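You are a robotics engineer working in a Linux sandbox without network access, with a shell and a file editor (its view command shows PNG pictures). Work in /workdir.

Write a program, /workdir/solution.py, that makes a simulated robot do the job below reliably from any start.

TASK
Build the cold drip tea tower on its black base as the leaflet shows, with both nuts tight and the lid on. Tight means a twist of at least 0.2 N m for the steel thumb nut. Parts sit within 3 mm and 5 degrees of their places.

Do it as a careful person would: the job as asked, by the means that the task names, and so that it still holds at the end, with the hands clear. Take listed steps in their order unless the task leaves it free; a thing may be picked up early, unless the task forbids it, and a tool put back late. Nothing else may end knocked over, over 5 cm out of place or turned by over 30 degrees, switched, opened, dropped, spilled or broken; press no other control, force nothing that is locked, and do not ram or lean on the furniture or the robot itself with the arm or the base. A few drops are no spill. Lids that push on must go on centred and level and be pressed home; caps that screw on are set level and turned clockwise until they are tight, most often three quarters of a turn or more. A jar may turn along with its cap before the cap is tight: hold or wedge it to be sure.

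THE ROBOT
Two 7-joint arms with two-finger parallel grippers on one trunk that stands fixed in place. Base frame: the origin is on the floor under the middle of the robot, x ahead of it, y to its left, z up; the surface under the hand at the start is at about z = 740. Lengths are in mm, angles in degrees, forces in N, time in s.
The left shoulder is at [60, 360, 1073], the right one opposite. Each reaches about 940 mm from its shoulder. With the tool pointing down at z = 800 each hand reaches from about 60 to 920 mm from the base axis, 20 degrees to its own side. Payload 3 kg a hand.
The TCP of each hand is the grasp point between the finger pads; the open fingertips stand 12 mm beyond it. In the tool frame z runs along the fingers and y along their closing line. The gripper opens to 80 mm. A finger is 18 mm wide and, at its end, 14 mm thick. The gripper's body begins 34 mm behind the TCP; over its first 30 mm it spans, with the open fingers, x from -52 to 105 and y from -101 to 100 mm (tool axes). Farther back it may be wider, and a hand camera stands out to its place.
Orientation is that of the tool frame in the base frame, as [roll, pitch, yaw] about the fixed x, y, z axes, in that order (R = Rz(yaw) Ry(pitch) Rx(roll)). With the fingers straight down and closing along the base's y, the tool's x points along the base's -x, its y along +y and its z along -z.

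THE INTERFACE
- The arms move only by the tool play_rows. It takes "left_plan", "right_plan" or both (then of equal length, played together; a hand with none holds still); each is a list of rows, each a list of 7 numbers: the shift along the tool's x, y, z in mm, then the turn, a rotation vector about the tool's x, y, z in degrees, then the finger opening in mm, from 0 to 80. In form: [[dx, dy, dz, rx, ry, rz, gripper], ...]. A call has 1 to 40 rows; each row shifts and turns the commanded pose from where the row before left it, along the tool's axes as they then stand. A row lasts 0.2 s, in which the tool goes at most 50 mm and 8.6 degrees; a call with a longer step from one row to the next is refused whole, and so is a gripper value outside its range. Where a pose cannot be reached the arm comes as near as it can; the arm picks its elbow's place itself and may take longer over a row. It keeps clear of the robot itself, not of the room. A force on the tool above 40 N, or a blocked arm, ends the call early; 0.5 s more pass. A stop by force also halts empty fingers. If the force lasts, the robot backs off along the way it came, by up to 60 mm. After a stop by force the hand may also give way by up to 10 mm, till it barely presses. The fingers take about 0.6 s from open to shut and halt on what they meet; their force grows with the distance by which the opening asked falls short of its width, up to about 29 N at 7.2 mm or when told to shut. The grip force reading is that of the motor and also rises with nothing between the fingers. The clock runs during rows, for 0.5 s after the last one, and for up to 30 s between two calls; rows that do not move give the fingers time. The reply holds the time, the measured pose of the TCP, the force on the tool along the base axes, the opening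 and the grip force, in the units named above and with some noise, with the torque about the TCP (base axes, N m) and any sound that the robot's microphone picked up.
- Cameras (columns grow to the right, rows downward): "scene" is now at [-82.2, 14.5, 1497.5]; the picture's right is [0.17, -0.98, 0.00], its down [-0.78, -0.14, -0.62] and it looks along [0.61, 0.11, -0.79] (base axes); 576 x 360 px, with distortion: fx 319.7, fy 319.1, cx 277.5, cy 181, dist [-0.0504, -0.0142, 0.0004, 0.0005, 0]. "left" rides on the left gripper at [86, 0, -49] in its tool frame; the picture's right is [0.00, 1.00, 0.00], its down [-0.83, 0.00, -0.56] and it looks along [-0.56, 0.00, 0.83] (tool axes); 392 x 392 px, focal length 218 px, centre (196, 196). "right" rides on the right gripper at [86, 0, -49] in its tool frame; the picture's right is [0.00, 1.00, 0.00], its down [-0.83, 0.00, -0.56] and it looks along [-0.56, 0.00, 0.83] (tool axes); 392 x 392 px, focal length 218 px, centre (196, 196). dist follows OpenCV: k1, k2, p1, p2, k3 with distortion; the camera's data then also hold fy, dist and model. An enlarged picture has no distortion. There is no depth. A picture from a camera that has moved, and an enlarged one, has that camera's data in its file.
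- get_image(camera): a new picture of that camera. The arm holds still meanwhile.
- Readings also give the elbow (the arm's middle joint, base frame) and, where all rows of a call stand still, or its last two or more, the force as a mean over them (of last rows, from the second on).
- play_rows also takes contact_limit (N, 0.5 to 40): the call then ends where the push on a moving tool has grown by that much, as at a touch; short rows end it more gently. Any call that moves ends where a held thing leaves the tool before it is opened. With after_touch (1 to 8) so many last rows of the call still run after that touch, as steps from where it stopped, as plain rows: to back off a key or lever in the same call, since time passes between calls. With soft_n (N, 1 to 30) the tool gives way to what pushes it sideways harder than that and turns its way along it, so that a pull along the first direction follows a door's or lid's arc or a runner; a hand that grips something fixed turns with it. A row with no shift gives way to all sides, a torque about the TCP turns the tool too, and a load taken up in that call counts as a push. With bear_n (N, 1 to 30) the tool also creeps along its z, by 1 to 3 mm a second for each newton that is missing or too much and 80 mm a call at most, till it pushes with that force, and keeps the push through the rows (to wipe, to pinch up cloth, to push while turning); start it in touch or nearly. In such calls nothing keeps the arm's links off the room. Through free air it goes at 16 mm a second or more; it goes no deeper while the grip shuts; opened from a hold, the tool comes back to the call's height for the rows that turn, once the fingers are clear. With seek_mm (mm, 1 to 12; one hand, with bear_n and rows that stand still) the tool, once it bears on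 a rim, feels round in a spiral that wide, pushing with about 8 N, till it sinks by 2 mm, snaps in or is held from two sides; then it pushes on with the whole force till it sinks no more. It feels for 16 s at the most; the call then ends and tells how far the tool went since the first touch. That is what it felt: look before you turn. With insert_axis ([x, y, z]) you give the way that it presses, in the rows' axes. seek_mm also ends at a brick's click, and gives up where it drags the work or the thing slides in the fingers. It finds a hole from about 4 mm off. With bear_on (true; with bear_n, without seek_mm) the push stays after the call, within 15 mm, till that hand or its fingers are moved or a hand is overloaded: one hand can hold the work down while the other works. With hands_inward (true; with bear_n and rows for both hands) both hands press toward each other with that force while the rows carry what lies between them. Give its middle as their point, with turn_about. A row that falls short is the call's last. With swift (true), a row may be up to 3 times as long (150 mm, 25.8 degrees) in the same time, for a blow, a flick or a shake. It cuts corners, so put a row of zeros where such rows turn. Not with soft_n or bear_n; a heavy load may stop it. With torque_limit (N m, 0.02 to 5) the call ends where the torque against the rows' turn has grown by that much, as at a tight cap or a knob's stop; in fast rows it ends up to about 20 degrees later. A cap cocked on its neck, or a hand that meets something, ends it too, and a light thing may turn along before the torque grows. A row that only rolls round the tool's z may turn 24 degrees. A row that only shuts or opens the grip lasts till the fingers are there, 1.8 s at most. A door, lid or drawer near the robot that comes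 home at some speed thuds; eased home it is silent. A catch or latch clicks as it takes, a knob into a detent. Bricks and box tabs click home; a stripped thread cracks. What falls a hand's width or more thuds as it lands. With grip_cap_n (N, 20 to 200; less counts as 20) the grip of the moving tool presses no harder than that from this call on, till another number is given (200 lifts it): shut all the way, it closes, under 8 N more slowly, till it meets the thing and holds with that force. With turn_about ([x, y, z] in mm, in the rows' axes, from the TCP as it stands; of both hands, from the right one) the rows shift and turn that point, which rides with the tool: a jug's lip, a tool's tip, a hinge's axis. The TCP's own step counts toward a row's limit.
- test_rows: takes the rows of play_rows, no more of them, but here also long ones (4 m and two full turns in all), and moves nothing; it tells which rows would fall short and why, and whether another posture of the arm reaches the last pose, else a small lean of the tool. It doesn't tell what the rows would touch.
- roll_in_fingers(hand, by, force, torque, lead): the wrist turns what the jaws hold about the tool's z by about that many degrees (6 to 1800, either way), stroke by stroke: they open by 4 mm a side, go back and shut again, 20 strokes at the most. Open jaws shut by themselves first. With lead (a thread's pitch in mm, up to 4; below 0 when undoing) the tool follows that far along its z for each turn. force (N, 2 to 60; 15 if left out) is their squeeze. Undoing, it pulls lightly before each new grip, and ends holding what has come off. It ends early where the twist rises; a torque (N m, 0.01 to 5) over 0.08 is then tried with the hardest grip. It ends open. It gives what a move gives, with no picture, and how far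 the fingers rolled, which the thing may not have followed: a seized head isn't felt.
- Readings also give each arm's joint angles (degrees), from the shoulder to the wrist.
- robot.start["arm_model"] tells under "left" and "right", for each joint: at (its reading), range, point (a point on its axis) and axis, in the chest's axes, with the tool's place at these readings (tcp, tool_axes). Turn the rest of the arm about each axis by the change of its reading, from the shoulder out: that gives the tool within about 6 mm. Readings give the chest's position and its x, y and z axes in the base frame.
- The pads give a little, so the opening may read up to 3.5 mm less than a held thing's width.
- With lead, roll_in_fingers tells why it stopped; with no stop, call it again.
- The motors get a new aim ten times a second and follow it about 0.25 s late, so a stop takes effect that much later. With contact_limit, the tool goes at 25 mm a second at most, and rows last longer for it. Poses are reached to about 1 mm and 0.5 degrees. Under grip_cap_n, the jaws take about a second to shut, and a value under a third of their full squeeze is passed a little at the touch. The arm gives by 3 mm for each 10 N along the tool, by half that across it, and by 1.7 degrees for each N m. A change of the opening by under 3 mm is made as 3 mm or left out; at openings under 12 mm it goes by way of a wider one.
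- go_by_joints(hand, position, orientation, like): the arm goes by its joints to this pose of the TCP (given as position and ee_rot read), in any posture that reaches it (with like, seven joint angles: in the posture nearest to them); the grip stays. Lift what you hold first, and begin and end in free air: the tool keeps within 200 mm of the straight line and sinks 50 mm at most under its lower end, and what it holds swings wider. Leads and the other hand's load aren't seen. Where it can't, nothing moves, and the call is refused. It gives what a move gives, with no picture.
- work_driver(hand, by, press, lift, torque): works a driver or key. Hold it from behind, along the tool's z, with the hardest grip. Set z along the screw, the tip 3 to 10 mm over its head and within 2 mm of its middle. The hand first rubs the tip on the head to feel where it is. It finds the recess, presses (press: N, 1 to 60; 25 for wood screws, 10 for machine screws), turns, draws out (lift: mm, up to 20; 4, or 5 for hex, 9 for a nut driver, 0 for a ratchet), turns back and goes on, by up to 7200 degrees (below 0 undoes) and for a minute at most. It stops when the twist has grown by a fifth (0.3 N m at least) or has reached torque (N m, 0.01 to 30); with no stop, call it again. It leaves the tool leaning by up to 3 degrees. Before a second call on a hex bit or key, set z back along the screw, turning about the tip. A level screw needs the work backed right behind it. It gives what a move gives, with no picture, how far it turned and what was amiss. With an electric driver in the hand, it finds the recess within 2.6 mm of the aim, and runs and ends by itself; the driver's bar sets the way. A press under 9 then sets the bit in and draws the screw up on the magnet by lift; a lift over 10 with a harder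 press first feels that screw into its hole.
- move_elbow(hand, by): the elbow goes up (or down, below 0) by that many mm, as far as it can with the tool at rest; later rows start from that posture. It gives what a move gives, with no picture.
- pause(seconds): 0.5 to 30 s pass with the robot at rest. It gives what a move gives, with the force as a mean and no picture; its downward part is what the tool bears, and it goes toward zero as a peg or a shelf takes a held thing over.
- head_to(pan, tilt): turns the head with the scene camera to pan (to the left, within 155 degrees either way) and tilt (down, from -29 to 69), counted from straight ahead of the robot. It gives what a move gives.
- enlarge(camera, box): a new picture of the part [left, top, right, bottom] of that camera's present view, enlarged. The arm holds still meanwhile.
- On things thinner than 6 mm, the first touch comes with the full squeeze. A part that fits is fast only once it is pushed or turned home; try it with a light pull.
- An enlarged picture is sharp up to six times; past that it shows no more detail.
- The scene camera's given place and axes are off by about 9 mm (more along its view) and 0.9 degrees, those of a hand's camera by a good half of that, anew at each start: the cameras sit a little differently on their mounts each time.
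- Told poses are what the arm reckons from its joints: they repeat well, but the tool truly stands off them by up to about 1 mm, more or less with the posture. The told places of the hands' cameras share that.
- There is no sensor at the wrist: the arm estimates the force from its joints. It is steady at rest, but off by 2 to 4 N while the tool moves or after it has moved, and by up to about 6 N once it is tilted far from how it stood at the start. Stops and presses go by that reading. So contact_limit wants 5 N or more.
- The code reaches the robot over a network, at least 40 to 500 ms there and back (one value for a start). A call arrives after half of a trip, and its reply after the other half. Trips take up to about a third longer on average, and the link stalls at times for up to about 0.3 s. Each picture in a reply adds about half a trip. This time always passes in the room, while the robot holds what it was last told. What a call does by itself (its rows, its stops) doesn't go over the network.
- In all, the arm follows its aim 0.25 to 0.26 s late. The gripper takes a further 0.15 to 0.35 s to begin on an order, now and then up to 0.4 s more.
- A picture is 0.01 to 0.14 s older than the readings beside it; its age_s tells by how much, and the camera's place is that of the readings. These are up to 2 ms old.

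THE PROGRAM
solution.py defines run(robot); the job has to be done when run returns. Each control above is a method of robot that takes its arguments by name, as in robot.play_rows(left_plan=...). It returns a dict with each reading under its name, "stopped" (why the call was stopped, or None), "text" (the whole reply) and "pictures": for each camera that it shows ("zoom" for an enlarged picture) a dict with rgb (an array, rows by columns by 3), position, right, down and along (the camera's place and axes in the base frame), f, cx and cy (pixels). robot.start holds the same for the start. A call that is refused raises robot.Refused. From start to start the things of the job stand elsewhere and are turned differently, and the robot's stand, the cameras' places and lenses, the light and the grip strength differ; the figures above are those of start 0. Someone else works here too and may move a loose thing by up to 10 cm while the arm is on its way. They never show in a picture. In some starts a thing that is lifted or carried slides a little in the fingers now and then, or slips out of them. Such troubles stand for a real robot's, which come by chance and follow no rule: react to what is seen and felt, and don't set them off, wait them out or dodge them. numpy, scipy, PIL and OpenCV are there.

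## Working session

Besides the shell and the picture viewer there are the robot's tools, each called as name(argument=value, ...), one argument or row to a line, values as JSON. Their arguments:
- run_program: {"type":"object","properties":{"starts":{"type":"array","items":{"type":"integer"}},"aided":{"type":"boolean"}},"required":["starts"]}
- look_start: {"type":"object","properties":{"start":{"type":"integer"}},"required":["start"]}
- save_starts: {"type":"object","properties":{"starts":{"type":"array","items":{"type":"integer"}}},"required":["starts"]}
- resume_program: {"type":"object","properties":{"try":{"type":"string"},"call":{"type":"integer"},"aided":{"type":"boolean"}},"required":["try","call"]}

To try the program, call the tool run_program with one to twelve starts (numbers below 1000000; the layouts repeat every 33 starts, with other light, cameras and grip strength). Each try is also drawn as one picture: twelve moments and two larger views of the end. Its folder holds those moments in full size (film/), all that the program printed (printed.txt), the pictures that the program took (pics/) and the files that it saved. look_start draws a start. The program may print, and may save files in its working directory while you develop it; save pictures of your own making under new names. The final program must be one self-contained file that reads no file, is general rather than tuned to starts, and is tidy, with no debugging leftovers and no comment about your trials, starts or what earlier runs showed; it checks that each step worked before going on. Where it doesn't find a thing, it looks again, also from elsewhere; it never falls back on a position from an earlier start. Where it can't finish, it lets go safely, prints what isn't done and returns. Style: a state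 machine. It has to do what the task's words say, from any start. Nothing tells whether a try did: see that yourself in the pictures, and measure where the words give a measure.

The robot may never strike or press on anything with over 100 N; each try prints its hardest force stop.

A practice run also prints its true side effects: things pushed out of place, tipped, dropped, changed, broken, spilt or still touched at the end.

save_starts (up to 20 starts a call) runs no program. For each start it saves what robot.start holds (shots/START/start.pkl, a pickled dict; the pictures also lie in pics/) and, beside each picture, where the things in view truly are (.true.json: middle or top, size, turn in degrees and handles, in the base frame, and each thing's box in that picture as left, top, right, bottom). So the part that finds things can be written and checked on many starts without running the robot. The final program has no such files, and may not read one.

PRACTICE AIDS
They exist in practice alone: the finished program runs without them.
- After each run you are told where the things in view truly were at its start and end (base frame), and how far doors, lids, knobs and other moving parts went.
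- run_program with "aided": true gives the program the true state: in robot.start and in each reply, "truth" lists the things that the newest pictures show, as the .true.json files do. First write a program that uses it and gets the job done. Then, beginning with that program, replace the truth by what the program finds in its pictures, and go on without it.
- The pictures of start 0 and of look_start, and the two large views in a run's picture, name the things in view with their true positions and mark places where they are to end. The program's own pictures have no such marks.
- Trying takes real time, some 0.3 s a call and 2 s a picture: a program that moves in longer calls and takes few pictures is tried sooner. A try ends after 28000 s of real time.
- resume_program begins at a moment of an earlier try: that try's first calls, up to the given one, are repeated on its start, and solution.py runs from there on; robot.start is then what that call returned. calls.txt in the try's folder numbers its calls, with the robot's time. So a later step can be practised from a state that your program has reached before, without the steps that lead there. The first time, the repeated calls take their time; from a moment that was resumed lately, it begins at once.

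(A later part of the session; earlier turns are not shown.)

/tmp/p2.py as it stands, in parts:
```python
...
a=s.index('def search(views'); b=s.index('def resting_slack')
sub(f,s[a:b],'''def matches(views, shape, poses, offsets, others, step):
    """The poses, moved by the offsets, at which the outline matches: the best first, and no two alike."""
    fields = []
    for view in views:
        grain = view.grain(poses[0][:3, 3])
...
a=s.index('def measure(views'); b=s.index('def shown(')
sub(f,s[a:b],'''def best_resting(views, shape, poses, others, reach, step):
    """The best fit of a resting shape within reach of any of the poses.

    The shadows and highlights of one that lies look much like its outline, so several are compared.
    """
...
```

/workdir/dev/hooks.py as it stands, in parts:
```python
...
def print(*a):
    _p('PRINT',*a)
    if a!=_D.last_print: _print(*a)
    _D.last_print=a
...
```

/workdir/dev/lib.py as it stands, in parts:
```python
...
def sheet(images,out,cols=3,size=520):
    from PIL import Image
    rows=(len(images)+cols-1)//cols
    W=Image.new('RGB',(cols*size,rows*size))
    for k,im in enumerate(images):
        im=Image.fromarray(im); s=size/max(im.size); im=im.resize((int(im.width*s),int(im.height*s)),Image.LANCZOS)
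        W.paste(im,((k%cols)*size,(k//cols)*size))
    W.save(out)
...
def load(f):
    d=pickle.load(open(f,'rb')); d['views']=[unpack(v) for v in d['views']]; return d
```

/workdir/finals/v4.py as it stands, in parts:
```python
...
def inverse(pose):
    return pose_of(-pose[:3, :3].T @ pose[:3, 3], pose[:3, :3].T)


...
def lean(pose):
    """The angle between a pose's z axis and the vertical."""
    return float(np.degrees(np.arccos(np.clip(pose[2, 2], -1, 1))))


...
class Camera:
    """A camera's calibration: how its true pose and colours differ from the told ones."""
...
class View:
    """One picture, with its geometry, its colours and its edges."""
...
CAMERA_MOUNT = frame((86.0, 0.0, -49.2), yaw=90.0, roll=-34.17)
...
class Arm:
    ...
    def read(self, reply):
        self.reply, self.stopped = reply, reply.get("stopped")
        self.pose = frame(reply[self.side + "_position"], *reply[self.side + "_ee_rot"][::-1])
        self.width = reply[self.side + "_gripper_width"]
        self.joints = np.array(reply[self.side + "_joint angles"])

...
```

run_program(
  starts=[152,153,154,155,156,157,158,159,160,161,162,163],
)

```text
start 152: the program ran to its end; ended at 1184 s after 482 calls; force stops 0; side effects: none; picture: runs/042_start152/film.png
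truly, at the start (base frame, mm): tea tower base middle [407.0, -220.0, 852.0], turned 110.0 degrees; amber tea flask middle [750.0, 20.0, 773.0], turned -113.0 degrees; green leaf glass middle [920.0, -168.0, 778.0], turned -5.0 degrees; blue water glass middle [540.0, 18.0, 786.0], turned 66.0 degrees; dark lower shelf middle [631.0, -36.0, 747.0], turned -95.0 degrees; pale upper shelf middle [779.0, 144.0, 747.0], turned -5.0 degrees; leaf sieve middle [452.0, 82.0, 769.0], turned -86.0 degrees; wooden tower lid middle [635.0, -190.0, 756.0], turned -122.0 degrees; steel thumb nut middle [394.0, 104.0, 748.0], turned 123.0 degrees; steel thumb nut middle [568.0, 141.0, 748.0], turned -168.0 degrees; tea tower leaflet middle [630.0, 301.0, 873.0], turned 0.0 degrees
truly, at the end (base frame, mm): tea tower base middle [404.0, -217.0, 852.0], turned 109.0 degrees; amber tea flask middle [404.0, -217.0, 797.0], turned -136.0 degrees; green leaf glass middle [404.0, -217.0, 874.0], turned 153.0 degrees; blue water glass middle [405.0, -217.0, 974.0], turned -162.0 degrees; dark lower shelf middle [404.0, -217.0, 851.0], turned -71.0 degrees; pale upper shelf middle [404.0, -216.0, 943.0], turned 109.0 degrees; wooden tower lid middle [404.0, -217.0, 1028.0], turned 77.0 degrees; steel thumb nut middle [383.0, -156.0, 958.0], turned 2.0 degrees; steel thumb nut middle [425.0, -277.0, 958.0], turned -95.0 degrees
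The tower is built.

start 153: the program ran to its end; ended at 1441 s after 574 calls; force stops 0; side effects: none; picture: runs/042_start153/film.png
truly, at the start (base frame, mm): tea tower base middle [395.0, -22.0, 852.0], turned -92.0 degrees; amber tea flask middle [897.0, 182.0, 773.0], turned -78.0 degrees; green leaf glass middle [829.0, 90.0, 778.0], turned 103.0 degrees; blue water glass middle [344.0, 163.0, 786.0], turned -63.0 degrees; dark lower shelf middle [779.0, -141.0, 747.0], turned 174.0 degrees; pale upper shelf middle [741.0, 110.0, 747.0], turned 84.0 degrees; leaf sieve middle [537.0, 79.0, 769.0], turned 63.0 degrees; wooden tower lid middle [536.0, 205.0, 756.0], turned -24.0 degrees; steel thumb nut middle [337.0, 257.0, 748.0], turned 85.0 degrees; steel thumb nut middle [612.0, 156.0, 748.0], turned 24.0 degrees; tea tower leaflet middle [730.0, 382.0, 873.0], turned 3.0 degrees
truly, at the end (base frame, mm): tea tower base middle [395.0, -22.0, 852.0], turned -92.0 degrees; amber tea flask middle [394.0, -22.0, 797.0], turned 172.0 degrees; green leaf glass middle [395.0, -22.0, 874.0], turned 163.0 degrees; blue water glass middle [395.0, -22.0, 974.0], turned -77.0 degrees; dark lower shelf middle [395.0, -22.0, 851.0], turned -91.0 degrees; pale upper shelf middle [395.0, -22.0, 943.0], turned 89.0 degrees; leaf sieve middle [395.0, -23.0, 892.0], turned -55.0 degrees; wooden tower lid middle [395.0, -22.0, 1028.0], turned 105.0 degrees; steel thumb nut middle [393.0, -86.0, 958.0], turned 5.0 degrees; steel thumb nut middle [396.0, 42.0, 958.0], turned -7.0 degrees
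lift, dark shelf: the part has left the fingers
lift, green glass: the part has left the fingers
The tower is built.

start 154: the program ran to its end; ended at 2077 s after 935 calls; force stops 0; side effects: none; picture: runs/042_start154/film.png
truly, at the start (base frame, mm): tea tower base middle [496.0, 72.0, 852.0], turned -1.0 degrees; amber tea flask middle [803.0, 218.0, 773.0], turned -138.0 degrees; green leaf glass middle [889.0, 48.0, 778.0], turned -13.0 degrees; blue water glass middle [319.0, 203.0, 786.0], turned -175.0 degrees; dark lower shelf middle [686.0, 139.0, 747.0], turned -103.0 degrees; pale upper shelf middle [802.0, -17.0, 747.0], turned 98.0 degrees; leaf sieve middle [547.0, -66.0, 769.0], turned -136.0 degrees; wooden tower lid middle [563.0, 212.0, 756.0], turned 100.0 degrees; steel thumb nut middle [673.0, 11.0, 748.0], turned 167.0 degrees; steel thumb nut middle [299.0, 69.0, 748.0], turned -97.0 degrees; tea tower leaflet middle [707.0, 395.0, 873.0], turned -1.0 degrees
truly, at the end (base frame, mm): tea tower base middle [496.0, 72.0, 852.0], turned -1.0 degrees; amber tea flask middle [496.0, 72.0, 797.0], turned 123.0 degrees; green leaf glass middle [968.0, -3.0, 778.0], turned -14.0 degrees; blue water glass middle [319.0, 203.0, 786.0], turned -175.0 degrees; dark lower shelf middle [496.0, 72.0, 851.0], turned 179.0 degrees; pale upper shelf middle [802.0, -17.0, 747.0], turned 98.0 degrees; leaf sieve middle [547.0, -66.0, 769.0], turned -136.0 degrees; wooden tower lid middle [563.0, 212.0, 756.0], turned 100.0 degrees; steel thumb nut middle [673.0, 11.0, 748.0], turned 167.0 degrees; steel thumb nut middle [299.0, 69.0, 748.0], turned -97.0 degrees
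lift, flask: the part has left the fingers
choose, green glass: neither hand can get at the part
survey, green glass: the green glass is not seen
choose, green glass: neither hand can get at the part
survey, green glass: the green glass is not seen
choose, green glass: neither hand can get at the part
survey, green glass: the green glass is not seen
choose, green glass: neither hand can get at the part
survey, green glass: the green glass is not seen
choose, green glass: neither hand can get at the part
survey, green glass: the green glass is not seen
Not done; these are not in the tower: green glass, sieve, pale shelf, first nut, second nut, blue glass, lid.

start 155: the program ran to its end; ended at 1373 s after 474 calls; force stops 0; side effects: none; picture: runs/042_start155/film.png
truly, at the start (base frame, mm): tea tower base middle [492.0, 43.0, 852.0], turned 21.0 degrees; amber tea flask middle [752.0, 118.0, 773.0], turned 148.0 degrees; green leaf glass middle [876.0, 49.0, 778.0], turned -13.0 degrees; blue water glass middle [323.0, 174.0, 786.0], turned -51.0 degrees; dark lower shelf middle [656.0, 75.0, 747.0], turned 85.0 degrees; pale upper shelf middle [741.0, -127.0, 747.0], turned -167.0 degrees; leaf sieve middle [539.0, -147.0, 769.0], turned -115.0 degrees; wooden tower lid middle [444.0, -159.0, 756.0], turned -90.0 degrees; steel thumb nut middle [425.0, 181.0, 748.0], turned 46.0 degrees; steel thumb nut middle [261.0, 39.0, 748.0], turned -54.0 degrees; tea tower leaflet middle [600.0, 385.0, 873.0], turned 9.0 degrees
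truly, at the end (base frame, mm): tea tower base middle [492.0, 44.0, 852.0], turned 21.0 degrees; amber tea flask middle [492.0, 44.0, 797.0], turned -64.0 degrees; green leaf glass middle [492.0, 44.0, 874.0], turned 8.0 degrees; blue water glass middle [492.0, 43.0, 974.0], turned -30.0 degrees; dark lower shelf middle [492.0, 44.0, 851.0], turned 21.0 degrees; pale upper shelf middle [492.0, 44.0, 943.0], turned 21.0 degrees; leaf sieve middle [492.0, 44.0, 892.0], turned 40.0 degrees; wooden tower lid middle [493.0, 43.0, 1028.0], turned 117.0 degrees; steel thumb nut middle [432.0, 20.0, 958.0], turned 47.0 degrees
lift, pale shelf: the part has left the fingers
The tower is built.

start 156: the program ran to its end; ended at 1429 s after 622 calls; force stops 0; side effects: none; picture: runs/042_start156/film.png
truly, at the start (base frame, mm): tea tower base middle [548.0, -133.0, 852.0], turned 15.0 degrees; amber tea flask middle [651.0, 13.0, 773.0], turned 34.0 degrees; green leaf glass middle [789.0, -153.0, 778.0], turned 104.0 degrees; blue water glass middle [275.0, -63.0, 786.0], turned -110.0 degrees; dark lower shelf middle [837.0, -61.0, 747.0], turned 2.0 degrees; pale upper shelf middle [642.0, -304.0, 747.0], turned 11.0 degrees; leaf sieve middle [401.0, 54.0, 769.0], turned -140.0 degrees; wooden tower lid middle [291.0, -264.0, 756.0], turned 65.0 degrees; steel thumb nut middle [311.0, -171.0, 748.0], turned -49.0 degrees; steel thumb nut middle [391.0, -95.0, 748.0], turned 109.0 degrees; tea tower leaflet middle [689.0, 188.0, 873.0], turned 3.0 degrees
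truly, at the end (base frame, mm): tea tower base middle [548.0, -133.0, 852.0], turned 15.0 degrees; amber tea flask middle [548.0, -133.0, 797.0], turned 31.0 degrees; green leaf glass middle [548.0, -131.0, 874.0], turned -25.0 degrees; blue water glass middle [548.0, -132.0, 974.0], turned -120.0 degrees; dark lower shelf middle [549.0, -132.0, 851.0], turned 15.0 degrees; pale upper shelf middle [548.0, -132.0, 943.0], turned 15.0 degrees; wooden tower lid middle [548.0, -132.0, 1028.0], turned -67.0 degrees; steel thumb nut middle [486.0, -149.0, 958.0], turned -4.0 degrees; steel thumb nut middle [610.0, -117.0, 958.0], turned -41.0 degrees
lift, sieve: the part has left the fingers
lift, sieve: the part has left the fingers
The tower is built.

start 157: the program ran to its end; ended at 666 s after 391 calls; force stops 0; side effects: none; picture: runs/042_start157/film.png
truly, at the start (base frame, mm): tea tower base middle [612.0, 127.0, 852.0], turned 4.0 degrees; amber tea flask middle [772.0, 167.0, 773.0], turned 37.0 degrees; green leaf glass middle [898.0, 244.0, 778.0], turned 0.0 degrees; blue water glass middle [401.0, 217.0, 786.0], turned -64.0 degrees; dark lower shelf middle [527.0, -87.0, 747.0], turned 6.0 degrees; pale upper shelf middle [857.0, -18.0, 747.0], turned 97.0 degrees; leaf sieve middle [367.0, 20.0, 769.0], turned 175.0 degrees; wooden tower lid middle [739.0, -35.0, 756.0], turned 157.0 degrees; steel thumb nut middle [593.0, 265.0, 748.0], turned 40.0 degrees; steel thumb nut middle [512.0, 239.0, 748.0], turned 146.0 degrees; tea tower leaflet middle [744.0, 443.0, 873.0], turned -8.0 degrees
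truly, at the end (base frame, mm): tea tower base middle [612.0, 127.0, 852.0], turned 4.0 degrees; amber tea flask middle [611.0, 127.0, 797.0], turned 117.0 degrees; green leaf glass middle [611.0, 127.0, 874.0], turned 128.0 degrees; blue water glass middle [401.0, 217.0, 786.0], turned -64.0 degrees; dark lower shelf middle [612.0, 127.0, 851.0], turned 4.0 degrees; pale upper shelf middle [856.0, -17.0, 747.0], turned 98.0 degrees; leaf sieve middle [612.0, 127.0, 892.0], turned 65.0 degrees; wooden tower lid middle [739.0, -35.0, 756.0], turned 157.0 degrees; steel thumb nut middle [593.0, 265.0, 748.0], turned 40.0 degrees; steel thumb nut middle [512.0, 239.0, 748.0], turned 146.0 degrees
set_down, pale shelf: there is no free spot for the part
set_down, pale shelf: there is no free spot for the part
set_down, pale shelf: there is no free spot for the part
set_down, pale shelf: there is no free spot for the part
set_down, pale shelf: there is no free spot for the part
set_down, pale shelf: there is no free spot for the part
set_down, pale shelf: there is no free spot for the part
set_down, pale shelf: there is no free spot for the part
set_down, pale shelf: there is no free spot for the part
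set_down, pale shelf: there is no free spot for the part
abandon, pale shelf: there is no free spot for the part
Not done; these are not in the tower: pale shelf, first nut, second nut, blue glass, lid.

start 158: the program ran to its end; ended at 1343 s after 502 calls; force stops 0; side effects: none; picture: runs/042_start158/film.png
truly, at the start (base frame, mm): tea tower base middle [462.0, 85.0, 852.0], turned 0.0 degrees; amber tea flask middle [845.0, 8.0, 773.0], turned 58.0 degrees; green leaf glass middle [856.0, 183.0, 778.0], turned -140.0 degrees; blue water glass middle [432.0, 283.0, 786.0], turned -54.0 degrees; dark lower shelf middle [645.0, -121.0, 747.0], turned 83.0 degrees; pale upper shelf middle [690.0, 128.0, 747.0], turned 59.0 degrees; leaf sieve middle [522.0, -58.0, 769.0], turned -97.0 degrees; wooden tower lid middle [348.0, -138.0, 756.0], turned 138.0 degrees; steel thumb nut middle [462.0, -111.0, 748.0], turned -14.0 degrees; steel thumb nut middle [522.0, 195.0, 748.0], turned 110.0 degrees; tea tower leaflet middle [758.0, 353.0, 873.0], turned -5.0 degrees
truly, at the end (base frame, mm): tea tower base middle [462.0, 86.0, 852.0], turned 0.0 degrees; amber tea flask middle [461.0, 85.0, 797.0], turned -152.0 degrees; green leaf glass middle [462.0, 85.0, 874.0], turned -134.0 degrees; blue water glass middle [462.0, 85.0, 974.0], turned -55.0 degrees; dark lower shelf middle [462.0, 86.0, 851.0], turned 180.0 degrees; pale upper shelf middle [462.0, 85.0, 943.0], turned -1.0 degrees; wooden tower lid middle [461.0, 85.0, 1028.0], turned 107.0 degrees; steel thumb nut middle [398.0, 86.0, 958.0], turned 45.0 degrees
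The tower is built.

start 159: the program ran to its end; ended at 1151 s after 470 calls; force stops 0; side effects: none; picture: runs/042_start159/film.png
truly, at the start (base frame, mm): tea tower base middle [525.0, 63.0, 852.0], turned -8.0 degrees; amber tea flask middle [831.0, -116.0, 773.0], turned -82.0 degrees; green leaf glass middle [678.0, -227.0, 778.0], turned 115.0 degrees; blue water glass middle [342.0, 68.0, 786.0], turned -90.0 degrees; dark lower shelf middle [696.0, 84.0, 747.0], turned 75.0 degrees; pale upper shelf middle [837.0, 54.0, 747.0], turned -54.0 degrees; leaf sieve middle [473.0, -199.0, 769.0], turned -6.0 degrees; wooden tower lid middle [476.0, -80.0, 756.0], turned -21.0 degrees; steel thumb nut middle [633.0, -154.0, 748.0], turned -20.0 degrees; steel thumb nut middle [551.0, -138.0, 748.0], turned 64.0 degrees; tea tower leaflet middle [644.0, 330.0, 873.0], turned 0.0 degrees
truly, at the end (base frame, mm): tea tower base middle [525.0, 63.0, 852.0], turned -8.0 degrees; amber tea flask middle [525.0, 62.0, 797.0], turned -43.0 degrees; green leaf glass middle [525.0, 64.0, 874.0], turned 149.0 degrees; blue water glass middle [526.0, 63.0, 974.0], turned 99.0 degrees; dark lower shelf middle [525.0, 64.0, 851.0], turned -8.0 degrees; pale upper shelf middle [525.0, 63.0, 943.0], turned 172.0 degrees; wooden tower lid middle [526.0, 63.0, 1028.0], turned 60.0 degrees; steel thumb nut middle [462.0, 72.0, 958.0], turned 78.0 degrees
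The tower is built.

start 160: the program ran to its end; ended at 1538 s after 584 calls; force stops 0; side effects: none; picture: runs/042_start160/film.png
truly, at the start (base frame, mm): tea tower base middle [470.0, 125.0, 852.0], turned 97.0 degrees; amber tea flask middle [830.0, -125.0, 773.0], turned -127.0 degrees; green leaf glass middle [852.0, 96.0, 778.0], turned 10.0 degrees; blue water glass middle [301.0, 139.0, 786.0], turned 78.0 degrees; dark lower shelf middle [662.0, 36.0, 747.0], turned 49.0 degrees; pale upper shelf middle [783.0, 215.0, 747.0], turned -177.0 degrees; leaf sieve middle [278.0, -32.0, 769.0], turned -120.0 degrees; wooden tower lid middle [352.0, 297.0, 756.0], turned 174.0 degrees; steel thumb nut middle [504.0, -155.0, 748.0], turned -44.0 degrees; steel thumb nut middle [596.0, 173.0, 748.0], turned 79.0 degrees; tea tower leaflet middle [641.0, 382.0, 873.0], turned 6.0 degrees
truly, at the end (base frame, mm): tea tower base middle [469.0, 125.0, 852.0], turned 97.0 degrees; amber tea flask middle [469.0, 125.0, 797.0], turned 93.0 degrees; green leaf glass middle [469.0, 125.0, 874.0], turned -96.0 degrees; blue water glass middle [469.0, 125.0, 974.0], turned 175.0 degrees; dark lower shelf middle [469.0, 125.0, 851.0], turned 97.0 degrees; pale upper shelf middle [469.0, 125.0, 943.0], turned -83.0 degrees; wooden tower lid middle [469.0, 124.0, 1028.0], turned 92.0 degrees; steel thumb nut middle [461.0, 189.0, 958.0], turned 29.0 degrees; steel thumb nut middle [477.0, 62.0, 958.0], turned 3.0 degrees
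lift, first nut: the part has left the fingers
set_down, lid: the part has left the fingers
The tower is built.

start 161: the program ran to its end; ended at 1170 s after 503 calls; force stops 0; side effects: none; picture: runs/042_start161/film.png
truly, at the start (base frame, mm): tea tower base middle [526.0, 63.0, 852.0], turned -93.0 degrees; amber tea flask middle [837.0, -159.0, 773.0], turned -23.0 degrees; green leaf glass middle [911.0, 223.0, 778.0], turned -101.0 degrees; blue water glass middle [317.0, 255.0, 786.0], turned -176.0 degrees; dark lower shelf middle [649.0, -60.0, 747.0], turned -94.0 degrees; pale upper shelf middle [797.0, 28.0, 747.0], turned 13.0 degrees; leaf sieve middle [464.0, -180.0, 769.0], turned -160.0 degrees; wooden tower lid middle [330.0, -41.0, 756.0], turned 116.0 degrees; steel thumb nut middle [379.0, 68.0, 748.0], turned -111.0 degrees; steel thumb nut middle [311.0, 61.0, 748.0], turned -175.0 degrees; tea tower leaflet middle [613.0, 283.0, 873.0], turned 0.0 degrees
truly, at the end (base frame, mm): tea tower base middle [526.0, 63.0, 852.0], turned -93.0 degrees; amber tea flask middle [527.0, 63.0, 797.0], turned 15.0 degrees; green leaf glass middle [526.0, 64.0, 874.0], turned 15.0 degrees; blue water glass middle [526.0, 63.0, 974.0], turned -81.0 degrees; dark lower shelf middle [527.0, 63.0, 851.0], turned -94.0 degrees; pale upper shelf middle [527.0, 63.0, 943.0], turned 86.0 degrees; wooden tower lid middle [527.0, 63.0, 1028.0], turned -157.0 degrees; steel thumb nut middle [522.0, 0.0, 958.0], turned -28.0 degrees; steel thumb nut middle [530.0, 127.0, 958.0], turned -180.0 degrees
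The tower is built.

start 162: the program ran to its end; ended at 2235 s after 950 calls; force stops 0; side effects: none; picture: runs/042_start162/film.png
truly, at the start (base frame, mm): tea tower base middle [534.0, 4.0, 852.0], turned -4.0 degrees; amber tea flask middle [595.0, -242.0, 773.0], turned 98.0 degrees; green leaf glass middle [882.0, -5.0, 778.0], turned -131.0 degrees; blue water glass middle [424.0, -264.0, 786.0], turned 80.0 degrees; dark lower shelf middle [487.0, -126.0, 747.0], turned 2.0 degrees; pale upper shelf middle [763.0, -101.0, 747.0], turned 120.0 degrees; leaf sieve middle [337.0, 125.0, 769.0], turned 138.0 degrees; wooden tower lid middle [315.0, -98.0, 756.0], turned -147.0 degrees; steel thumb nut middle [481.0, 113.0, 748.0], turned -86.0 degrees; steel thumb nut middle [613.0, -132.0, 748.0], turned -41.0 degrees; tea tower leaflet middle [749.0, 271.0, 873.0], turned 10.0 degrees
truly, at the end (base frame, mm): tea tower base middle [534.0, 4.0, 852.0], turned -4.0 degrees; amber tea flask middle [534.0, 4.0, 797.0], turned 106.0 degrees; green leaf glass middle [534.0, 3.0, 874.0], turned -39.0 degrees; blue water glass middle [424.0, -264.0, 786.0], turned 80.0 degrees; dark lower shelf middle [534.0, 4.0, 851.0], turned -4.0 degrees; pale upper shelf middle [534.0, 3.0, 943.0], turned 176.0 degrees; leaf sieve middle [534.0, 4.0, 892.0], turned 93.0 degrees; wooden tower lid middle [315.0, -98.0, 756.0], turned -147.0 degrees; steel thumb nut middle [470.0, 8.0, 958.0], turned 162.0 degrees; steel thumb nut middle [986.0, 74.0, 752.0], turned 87.0 degrees
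lift, sieve: the part has left the fingers
lift, second nut: the part has left the fingers
choose, second nut: neither hand can get at the part
choose, second nut: neither hand can get at the part
choose, second nut: neither hand can get at the part
choose, second nut: neither hand can get at the part
choose, second nut: neither hand can get at the part
choose, second nut: neither hand can get at the part
choose, second nut: neither hand can get at the part
survey, second nut: the second nut is not seen
choose, second nut: neither hand can get at the part
Not done; these are not in the tower: second nut, blue glass, lid.

start 163: the program ran to its end; ended at 1204 s after 449 calls; force stops 0; side effects: none; picture: runs/042_start163/film.png
truly, at the start (base frame, mm): tea tower base middle [490.0, 72.0, 852.0], turned -17.0 degrees; amber tea flask middle [662.0, 173.0, 773.0], turned -14.0 degrees; green leaf glass middle [893.0, 44.0, 778.0], turned 31.0 degrees; blue water glass middle [391.0, 233.0, 786.0], turned 142.0 degrees; dark lower shelf middle [594.0, -184.0, 747.0], turned 110.0 degrees; pale upper shelf middle [695.0, -31.0, 747.0], turned 89.0 degrees; leaf sieve middle [281.0, -51.0, 769.0], turned -111.0 degrees; wooden tower lid middle [479.0, -123.0, 756.0], turned -173.0 degrees; steel thumb nut middle [297.0, 98.0, 748.0], turned -61.0 degrees; steel thumb nut middle [631.0, 60.0, 748.0], turned 3.0 degrees; tea tower leaflet middle [704.0, 346.0, 873.0], turned 1.0 degrees
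truly, at the end (base frame, mm): tea tower base middle [489.0, 72.0, 852.0], turned -17.0 degrees; amber tea flask middle [490.0, 72.0, 797.0], turned 125.0 degrees; green leaf glass middle [490.0, 72.0, 874.0], turned 146.0 degrees; blue water glass middle [488.0, 72.0, 974.0], turned -116.0 degrees; dark lower shelf middle [489.0, 72.0, 851.0], turned -17.0 degrees; pale upper shelf middle [489.0, 72.0, 943.0], turned -17.0 degrees; wooden tower lid middle [489.0, 72.0, 1028.0], turned 140.0 degrees; steel thumb nut middle [428.0, 91.0, 958.0], turned -112.0 degrees
The tower is built.
```

```bash
cd /workdir && cmp solution.py finals/v4.py && ls runs/042_start154 runs/042_start157 | head -30 && for s in 154 157 162; do ls runs/042_start$s/pics | wc -l; done; tail -30 runs/042_start157/calls.txt
```

```text
runs/042_start154:
calls.txt
film
film.png
pics
printed.txt
solution.py

runs/042_start157:
calls.txt
film
film.png
pics
printed.txt
solution.py
680
198
640
360 608.4 s play_rows
361 609.8 s play_rows
362 610.0 s enlarge
363 611.1 s play_rows
364 612.3 s play_rows
365 613.8 s play_rows
366 613.9 s enlarge
367 615.0 s play_rows
368 616.3 s play_rows
369 617.7 s play_rows
370 617.9 s enlarge
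371 619.0 s play_rows
372 620.3 s play_rows
373 621.7 s play_rows
374 621.9 s enlarge
375 623.0 s play_rows
376 625.4 s play_rows
377 625.5 s enlarge
378 626.8 s play_rows
379 635.9 s play_rows
380 644.5 s play_rows
381 651.6 s play_rows
382 652.9 s play_rows
383 654.2 s play_rows
384 657.0 s play_rows
385 659.6 s go_by_joints
386 660.9 s go_by_joints
387 663.0 s go_by_joints
388 664.7 s go_by_joints
389 665.6 s go_by_joints
```

View /workdir/runs/042_start154/film.png

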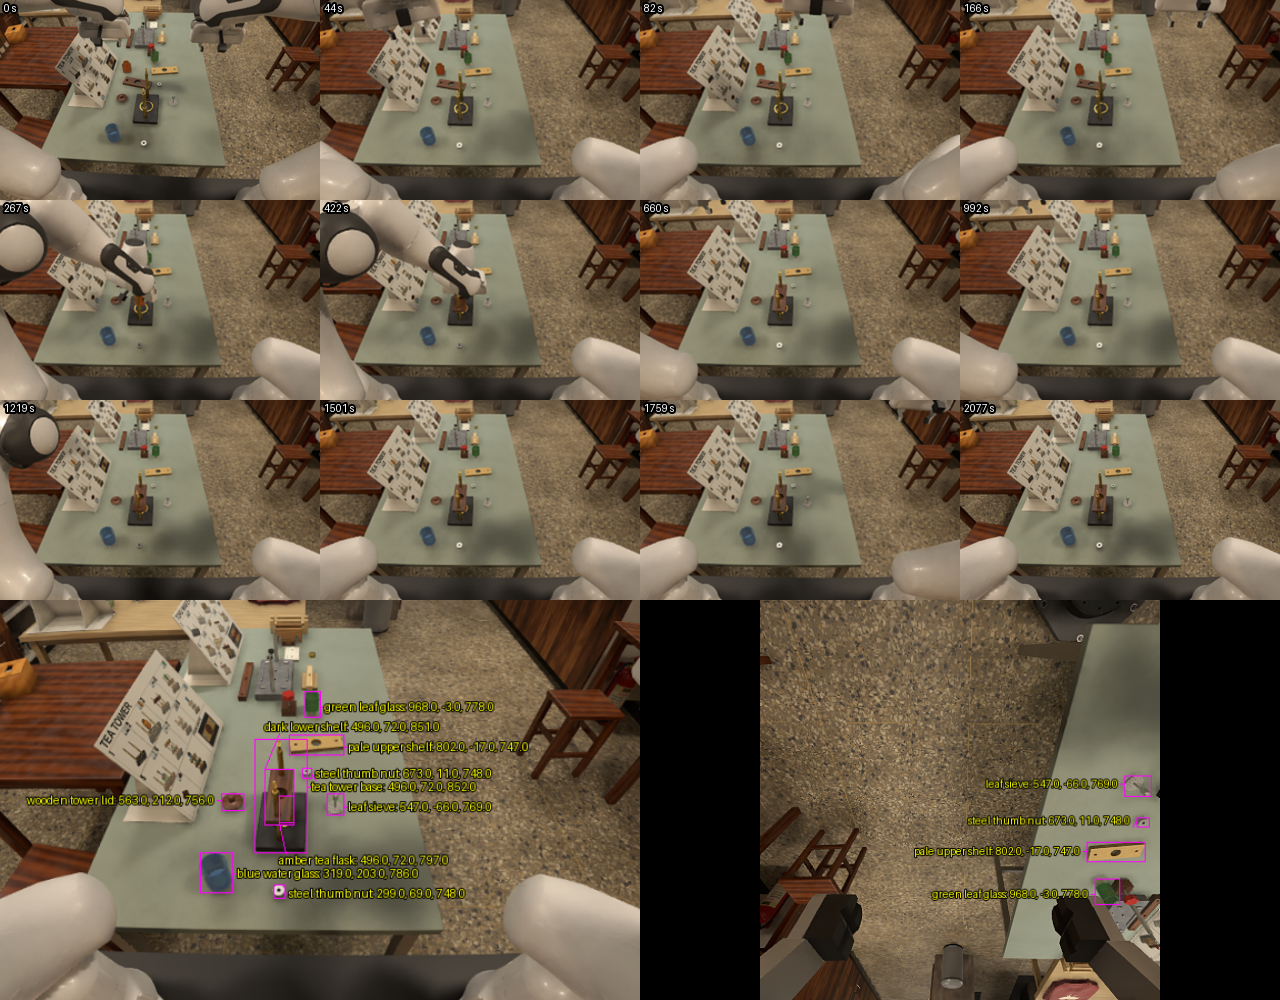

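View /workdir/runs/042_start157/film.png

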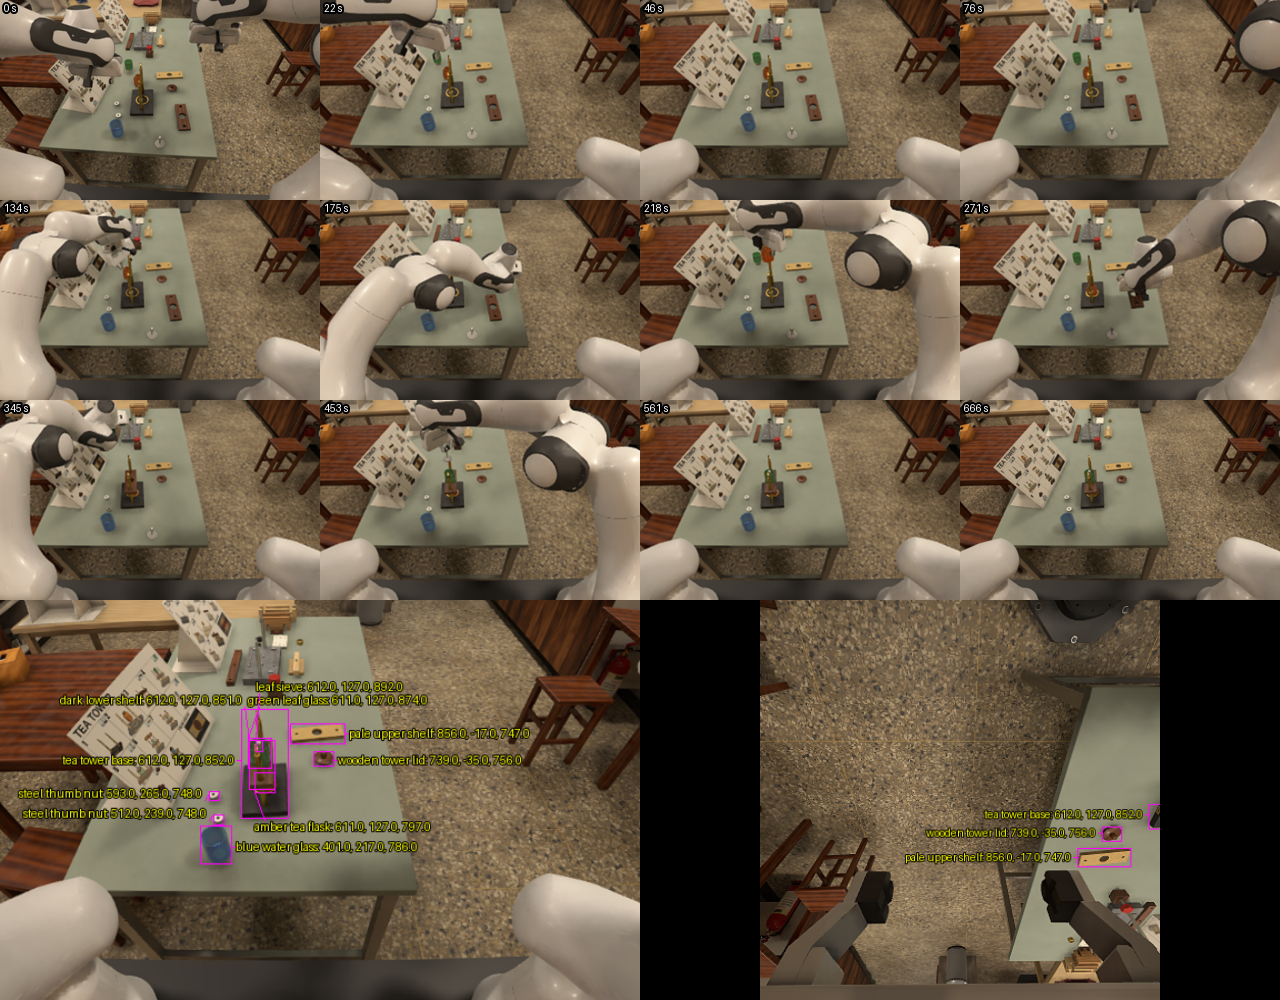

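View /workdir/runs/042_start162/film.png

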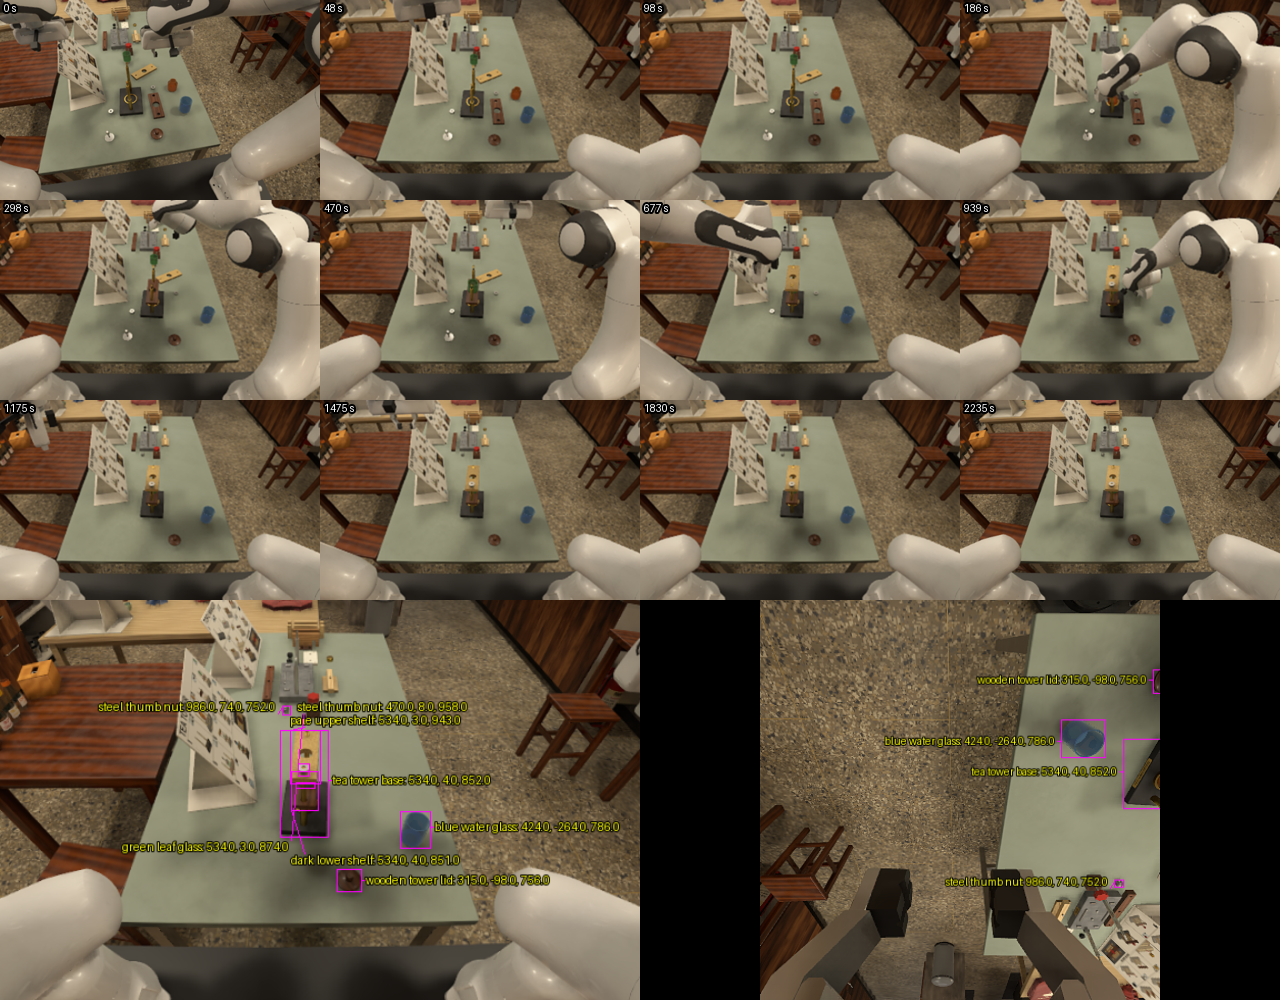

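run_program(
  starts=[98],
)

```text
start 98: the program ran to its end; ended at 1145 s after 453 calls; force stops 0; side effects: none; picture: runs/043_start98/film.png
truly, at the start (base frame, mm): tea tower base middle [560.0, 37.0, 852.0], turned 158.0 degrees; amber tea flask middle [719.0, 41.0, 773.0], turned -154.0 degrees; green leaf glass middle [655.0, 182.0, 778.0], turned 0.0 degrees; blue water glass middle [488.0, -114.0, 786.0], turned 53.0 degrees; dark lower shelf middle [803.0, -95.0, 747.0], turned 164.0 degrees; pale upper shelf middle [827.0, 119.0, 747.0], turned 80.0 degrees; leaf sieve middle [581.0, -112.0, 769.0], turned 129.0 degrees; wooden tower lid middle [441.0, 278.0, 756.0], turned -118.0 degrees; steel thumb nut middle [481.0, 193.0, 748.0], turned -34.0 degrees; steel thumb nut middle [382.0, 102.0, 748.0], turned -159.0 degrees; tea tower leaflet middle [731.0, 384.0, 873.0], turned 0.0 degrees
truly, at the end (base frame, mm): tea tower base middle [560.0, 37.0, 852.0], turned 158.0 degrees; amber tea flask middle [560.0, 37.0, 797.0], turned 95.0 degrees; green leaf glass middle [561.0, 37.0, 874.0], turned -51.0 degrees; blue water glass middle [561.0, 38.0, 974.0], turned -160.0 degrees; dark lower shelf middle [560.0, 38.0, 851.0], turned 158.0 degrees; pale upper shelf middle [561.0, 37.0, 943.0], turned 158.0 degrees; leaf sieve middle [561.0, 37.0, 892.0], turned -159.0 degrees; wooden tower lid middle [561.0, 38.0, 1028.0], turned -50.0 degrees; steel thumb nut middle [619.0, 13.0, 958.0], turned 44.0 degrees; steel thumb nut middle [501.0, 61.0, 958.0], turned 8.0 degrees
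look_around, flask: the part is not where it was
The tower is built.
```

```bash
cd /workdir && export OMP_NUM_THREADS=1
ls runs/042_start157/pics | tail -36; sed -n '325,345p' runs/042_start157/calls.txt; cat dev/lib.py
```

```text
349_zoom.json
349_zoom.png
357_zoom.json
357_zoom.png
358_zoom.json
358_zoom.png
370_zoom.json
370_zoom.png
371_right.json
371_right.png
374_zoom.json
374_zoom.png
376_zoom.json
376_zoom.png
381_zoom.json
381_zoom.png
385_zoom.json
385_zoom.png
390_zoom.json
390_zoom.png
394_zoom.json
394_zoom.png
398_zoom.json
398_zoom.png
402_zoom.json
402_zoom.png
406_zoom.json
406_zoom.png
410_zoom.json
410_zoom.png
414_zoom.json
414_zoom.png
418_zoom.json
418_zoom.png
422_zoom.json
422_zoom.png
325 568.9 s go_by_joints
326 570.5 s go_by_joints
327 570.7 s enlarge
328 571.1 s get_image
329 572.2 s play_rows
330 575.6 s play_rows
331 575.8 s enlarge
332 579.5 s play_rows
333 579.6 s enlarge
334 580.9 s play_rows
335 582.1 s play_rows
336 583.4 s play_rows
337 585.6 s play_rows
338 585.8 s enlarge
339 586.9 s play_rows
340 588.3 s play_rows
341 589.8 s play_rows
342 589.9 s enlarge
343 591.1 s play_rows
344 592.3 s play_rows
345 593.8 s play_rows
import pickle,json,time,sys,glob,os
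_src=''.join(open(f).read()+'\n' for f in sorted(glob.glob('/workdir/src/*.py')))
open('/tmp/_lib_src.py','w').write(_src)
exec(compile(_src,'/tmp/_lib_src.py','exec'))
np.set_printoptions(precision=2,suppress=True,linewidth=200)
NAMES={'tea tower base':'base','amber tea flask':'flask','green leaf glass':'green glass','blue water glass':'blue glass','dark lower shelf':'dark shelf','pale upper shelf':'pale shelf','leaf sieve':'sieve','wooden tower lid':'lid','steel thumb nut':'first nut','tea tower leaflet':'leaflet'}
def truth_of(things):
    T={}
    for t in things:
        n=NAMES.get(t['name'])
        if n is None: continue
        if n in T: n='second nut'
        T[n]=frame([*t['centre'][:2],t['centre'][2]-t['size'][2]/2],t['yaw'])
    return T
def shot(i):
    s=pickle.load(open(f'/workdir/shots/{i%33}/start.pkl','rb'))
    return s,truth_of(json.load(open(f'/workdir/shots/{i%33}/pics/000_scene.true.json'))['things'])
def overlay(view, bodies, others=(), scale=2, colours=((255,0,255),(0,255,255),(255,255,0),(255,0,0))):
    im=cv2.resize(view.rgb,None,fx=scale,fy=scale,interpolation=cv2.INTER_CUBIC).copy()
    for k,b in enumerate(bodies):
        pts,_=view.outline(b,[o for o in list(others)+list(bodies) if o is not b])
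        for u,v in view.project(pts)*scale:
            cv2.circle(im,(int(u*8-4),int(v*8-4)),6,colours[k%len(colours)],-1,cv2.LINE_AA,3)
    return im
def sheet(images,out,cols=3,size=520):
    from PIL import Image
    rows=(len(images)+cols-1)//cols
    W=Image.new('RGB',(cols*size,rows*size))
    for k,im in enumerate(images):
        im=Image.fromarray(im); s=size/max(im.size); im=im.resize((int(im.width*s),int(im.height*s)),Image.LANCZOS)
        W.paste(im,((k%cols)*size,(k//cols)*size))
    W.save(out)
def topview(places,extra=(),title=''):
    im=np.full((700,700,3),255,np.uint8)
    def px(p): return np.stack([350-(p[...,1]-50)*0.7,700-(p[...,0]-100)*0.7],-1)
    for n,p in places.items():
        for h in SHAPES[n].hulls:
            cv2.polylines(im,[cv2.convexHull(px(apply(p,h)).astype(np.int32))],True,(0,0,0),1)
        cv2.putText(im,n,tuple(px(p[:3,3]).astype(int).tolist()),0,0.45,(200,0,0),1)
    for b in extra:
        for h in b.shape.hulls:
            cv2.polylines(im,[cv2.convexHull(px(apply(b.pose,h)).astype(np.int32))],True,(0,0,255),1)
    for y in (360,-360): cv2.circle(im,tuple(px(np.array([60,y])).astype(int).tolist()),int(800*0.7),(0,160,0),1)
    cv2.putText(im,title,(5,20),0,0.7,(0,0,0),2)
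    return im
def unpack(d):
    cam=Camera(); cam.mount=d['mount']; cam.tints=list(d['tints'])
    t=d['told']; v=View(dict(rgb=d['rgb'],right=t[:3,0],down=t[:3,1],along=t[:3,2],position=t[:3,3],f=d['focal'][0],cx=d['centre'][0],cy=d['centre'][1]),cam)
    v.nominal=d['nominal']; v.pose=v.nominal@cam.mount; v.eye=v.pose[:3,3]; v.tool=d['tool']
    v.riders=[Body(s,inverse(CAMERA_MOUNT)) for s in (HOUSING,finger_shape(round(d['width'])))]
    return v
def load(f):
    d=pickle.load(open(f,'rb')); d['views']=[unpack(v) for v in d['views']]; return d
```

```bash
cd /workdir && export OMP_NUM_THREADS=1 && cat > dev/t73.py <<'EOF'
exec(open('/workdir/dev/lib.py').read())
from PIL import Image
ims=[]
for n in ('370_zoom','371_right','374_zoom','376_zoom','381_zoom','385_zoom'):
    f='/workdir/runs/042_start157/pics/'+n; d=json.load(open(f+'.json')); d['rgb']=np.array(Image.open(f+'.png').convert('RGB'))
    v=View(d,Camera()); tool=v.told@inverse(CAMERA_MOUNT); ims.append(d['rgb'])
    print(n,tool[:3,3],'tilt',round(180-lean(tool),1),'z',tool[:3,2],'y',tool[:3,1])
sheet(ims,'/workdir/v/a.png',3,400)
EOF
python3 dev/t73.py; cat dev/dry.py
```

```text
370_zoom [864.   -64.95 854.97] tilt 21.9 z [ 0.37  0.05 -0.93] y [-0.12  0.99 -0.  ]
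371_right [864.   -65.06 855.1 ] tilt 21.9 z [ 0.37  0.05 -0.93] y [-0.12  0.99 -0.  ]
374_zoom [865.38 -65.31 789.15] tilt 21.9 z [ 0.37  0.05 -0.93] y [-0.13  0.99 -0.  ]
376_zoom [865.39 -65.33 756.2 ] tilt 21.9 z [ 0.37  0.05 -0.93] y [-0.13  0.99 -0.  ]
381_zoom [866.1  -65.17 855.89] tilt 21.9 z [ 0.37  0.05 -0.93] y [-0.13  0.99 -0.  ]
385_zoom [866.49 -65.15 880.26] tilt 21.9 z [ 0.37  0.05 -0.93] y [-0.13  0.99 -0.  ]
"""dry.py all | fallen N [part] : kinematic dry run, vision replaced by the truth"""
exec(open('/workdir/dev/lib.py').read())
import io,contextlib
class Refused(Exception): pass
class Fake:
    Refused=Refused
    def __init__(s,start):
        s.start=start; s.r={k:v for k,v in start.items() if k not in('pictures',)}; s.calls=0; s.notes=[]; s.swings=0
        s.pose={a:frame(start[a+'_position'],*start[a+'_ee_rot'][::-1]) for a in('left','right')}
    def reply(s,side,joints,stopped=None):
        p=s.pose[side]; s.calls+=1
        s.r[side+'_position']=p[:3,3].copy(); s.r[side+'_ee_rot']=Rotation.from_matrix(p[:3,:3]).as_euler('xyz',degrees=True)
        s.r[side+'_joint angles']=joints; s.r['stopped']=stopped
        return dict(s.r)
    def arm(s,side): return s.b.arms[side=='right']
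    def play_rows(s,left_plan=None,right_plan=None,**k):
        side='left' if left_plan else 'right'; rows=left_plan or right_plan; arm=s.arm(side); ps=[]
        for r in rows:
            if length(np.array(r[:3]))>50 or length(np.array(r[3:6]))>8.6: raise Refused(str(r))
            s.pose[side]=s.pose[side]@motion(np.array(r[:6])); ps.append(s.pose[side])
        j,e=arm.chain.solve(np.array(ps))
        if e.min()<-3: s.notes.append(f'{s.state}:{s.b.steps[0].part} ease {e.min():.0f}')
        w=rows[-1][6]; pk=s.b.pick
        if pk and pk.arm is arm and (arm.load or s.state=='grasp') : w=max(w,pk.grip.width-1.5)
        s.r[side+'_gripper_width']=w
        if s.b.steps and 'base' in s.b.scene.places:
            st=s.b.step; g=arm.chain.gaps(j[::3],s.b.planner.cloud_at_seat(arm,st) if st.rim and st.support in s.b.scene.places else s.b.planner.cloud(arm,st.part),w).min()
            if g<1.5: s.notes.append(f'{s.state}:{st.part} gap {g:.1f}')
        return s.reply(side,j[-1])
    def go_by_joints(s,hand,position,orientation,like):
        s.pose[hand]=frame(position,*orientation[::-1]); s.swings+=1; return s.reply(hand,np.array(like))
    def roll_in_fingers(s,hand,**k):
        s.r[hand+'_gripper_width']=37; return s.reply(hand,s.r[hand+'_joint angles'],'torque asked for')
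Arm.look=lambda *a,**k:None
for n in('locate','confirm','adjust','find_in_tower'): setattr(Scene,n,lambda *a,**k:True)
Scene.find_in_tower=lambda s,st,v:st.part in s.places
Scene.review=lambda *a:[]; Scene.inspect=lambda *a:True; Builder.sight_part=lambda *a:True; Builder.load_in=lambda b,v:b.arm.held
Builder.measure_load=lambda b,v:b.arm.held
def _cal(b):
    for arm in b.arms:
        vs=b.planner.views_of_base(arm)
        if len(vs)<5: b.robot.notes.append(f'{arm.side} {len(vs)} views')
        for p in vs: b.travel(arm,p)
    return State.SURVEY
def _survey(b):
    if len(b.scene.places)>1: return State.FINISH
    for x,y,z,yaw,tilt in VIEWPOINTS:
        for arm in b.arms[::-1]: b.travel(arm,tool_pose((x,y*arm.outwards,z),-yaw*arm.outwards,tilt))
        b.scene.places=dict(b.T)
    return State.CHOOSE
def _base(b): b.scene.places['base']=b.T['base']; return State.CALIBRATE
Builder.calibrate=_cal; Builder.survey=_survey; Builder.find_base=_base
for st in State:
    if st is not State.DONE:
        def w(name):
            f=getattr(Builder,name)
            def g(b):
                b.robot.state=name; r=f(b)
                if name=='approach': b.robot.picks.append(f"{b.step.part.replace(' glass','').replace(' shelf','')[:6]}:{b.arm.side[0]}{'' if b.direct else '*'}{b.pick.grip.width:.0f}/{180-lean(b.pick.pose):.0f}/L{lean(b.scene.places[b.step.part]):.0f}")
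                return r
            setattr(Builder,name,g)
        w(st.value)
RouteGap=[]
_route=Arm.route
def make(i):
    s,T=shot(i); r=Fake(s); b=r.b=Builder(r); b.T=T; r.picks=[]
    b.scene.table=cv2.convexHull(np.float32([[200,-400],[1100,-400],[1100,440],[200,440]]))
    return r,b,T
def go(r,b,tag):
    t=time.time(); o=io.StringIO()
    with contextlib.redirect_stdout(o): b.run()
    print(tag,f'{time.time()-t:.0f}s c{r.calls} sw{r.swings}',' '.join(p for p in r.picks if '*' in p or 'pale' in p or sys.argv[1]!='all'),sorted(set(r.notes)) or '',o.getvalue().replace('The tower is built.','').replace('\n',' | ')[:260],flush=True)
if sys.argv[1]=='all':
    for i in (range(33) if len(sys.argv)<3 else eval(sys.argv[2])):
        r,b,T=make(i); go(r,b,i)
elif sys.argv[1]=='fallen':
    for seed in eval(sys.argv[2]):
        rng=np.random.default_rng(seed); i=seed%33; r,b,T=make(i)
        k=rng.choice([0,2,3,5,7,8]) if len(sys.argv)<4 else [s.part for s in STEPS].index(sys.argv[3]); st=STEPS[k]; sh=SHAPES[st.part]
        b.scene.places=dict(T)
        for s in STEPS[:k]: b.scene.places[s.part]=b.scene.seat(s); b.scene.built.append(s.part)
        b.steps=[st]
        while True:
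            ang=rng.choice(sh.leans[1:]); p=frame(T[st.part][:3,3]+[*rng.normal(size=2)*30,0],rng.uniform(0,360))@sh.resting(ang)
            if min(o.shape.distance(apply(inverse(o.pose),apply(p,sh.corners))).min() for o in b.scene.bodies(st.part))>3: break
        b.scene.places[st.part]=p
        def park(b=b):
            for a in b.arms: b.robot.go_by_joints(a.side,a.home[:3,3],[180,0,180],a.chain.solve(a.home[None])[0][0]); a.read(dict(b.robot.r)); a.aim=a.pose
            return State.CHOOSE
        b.park=park
        go(r,b,f'{seed} r{min(length((p[:3,3]-a.chain.shoulder)[:2]) for a in b.arms):.0f}')
```

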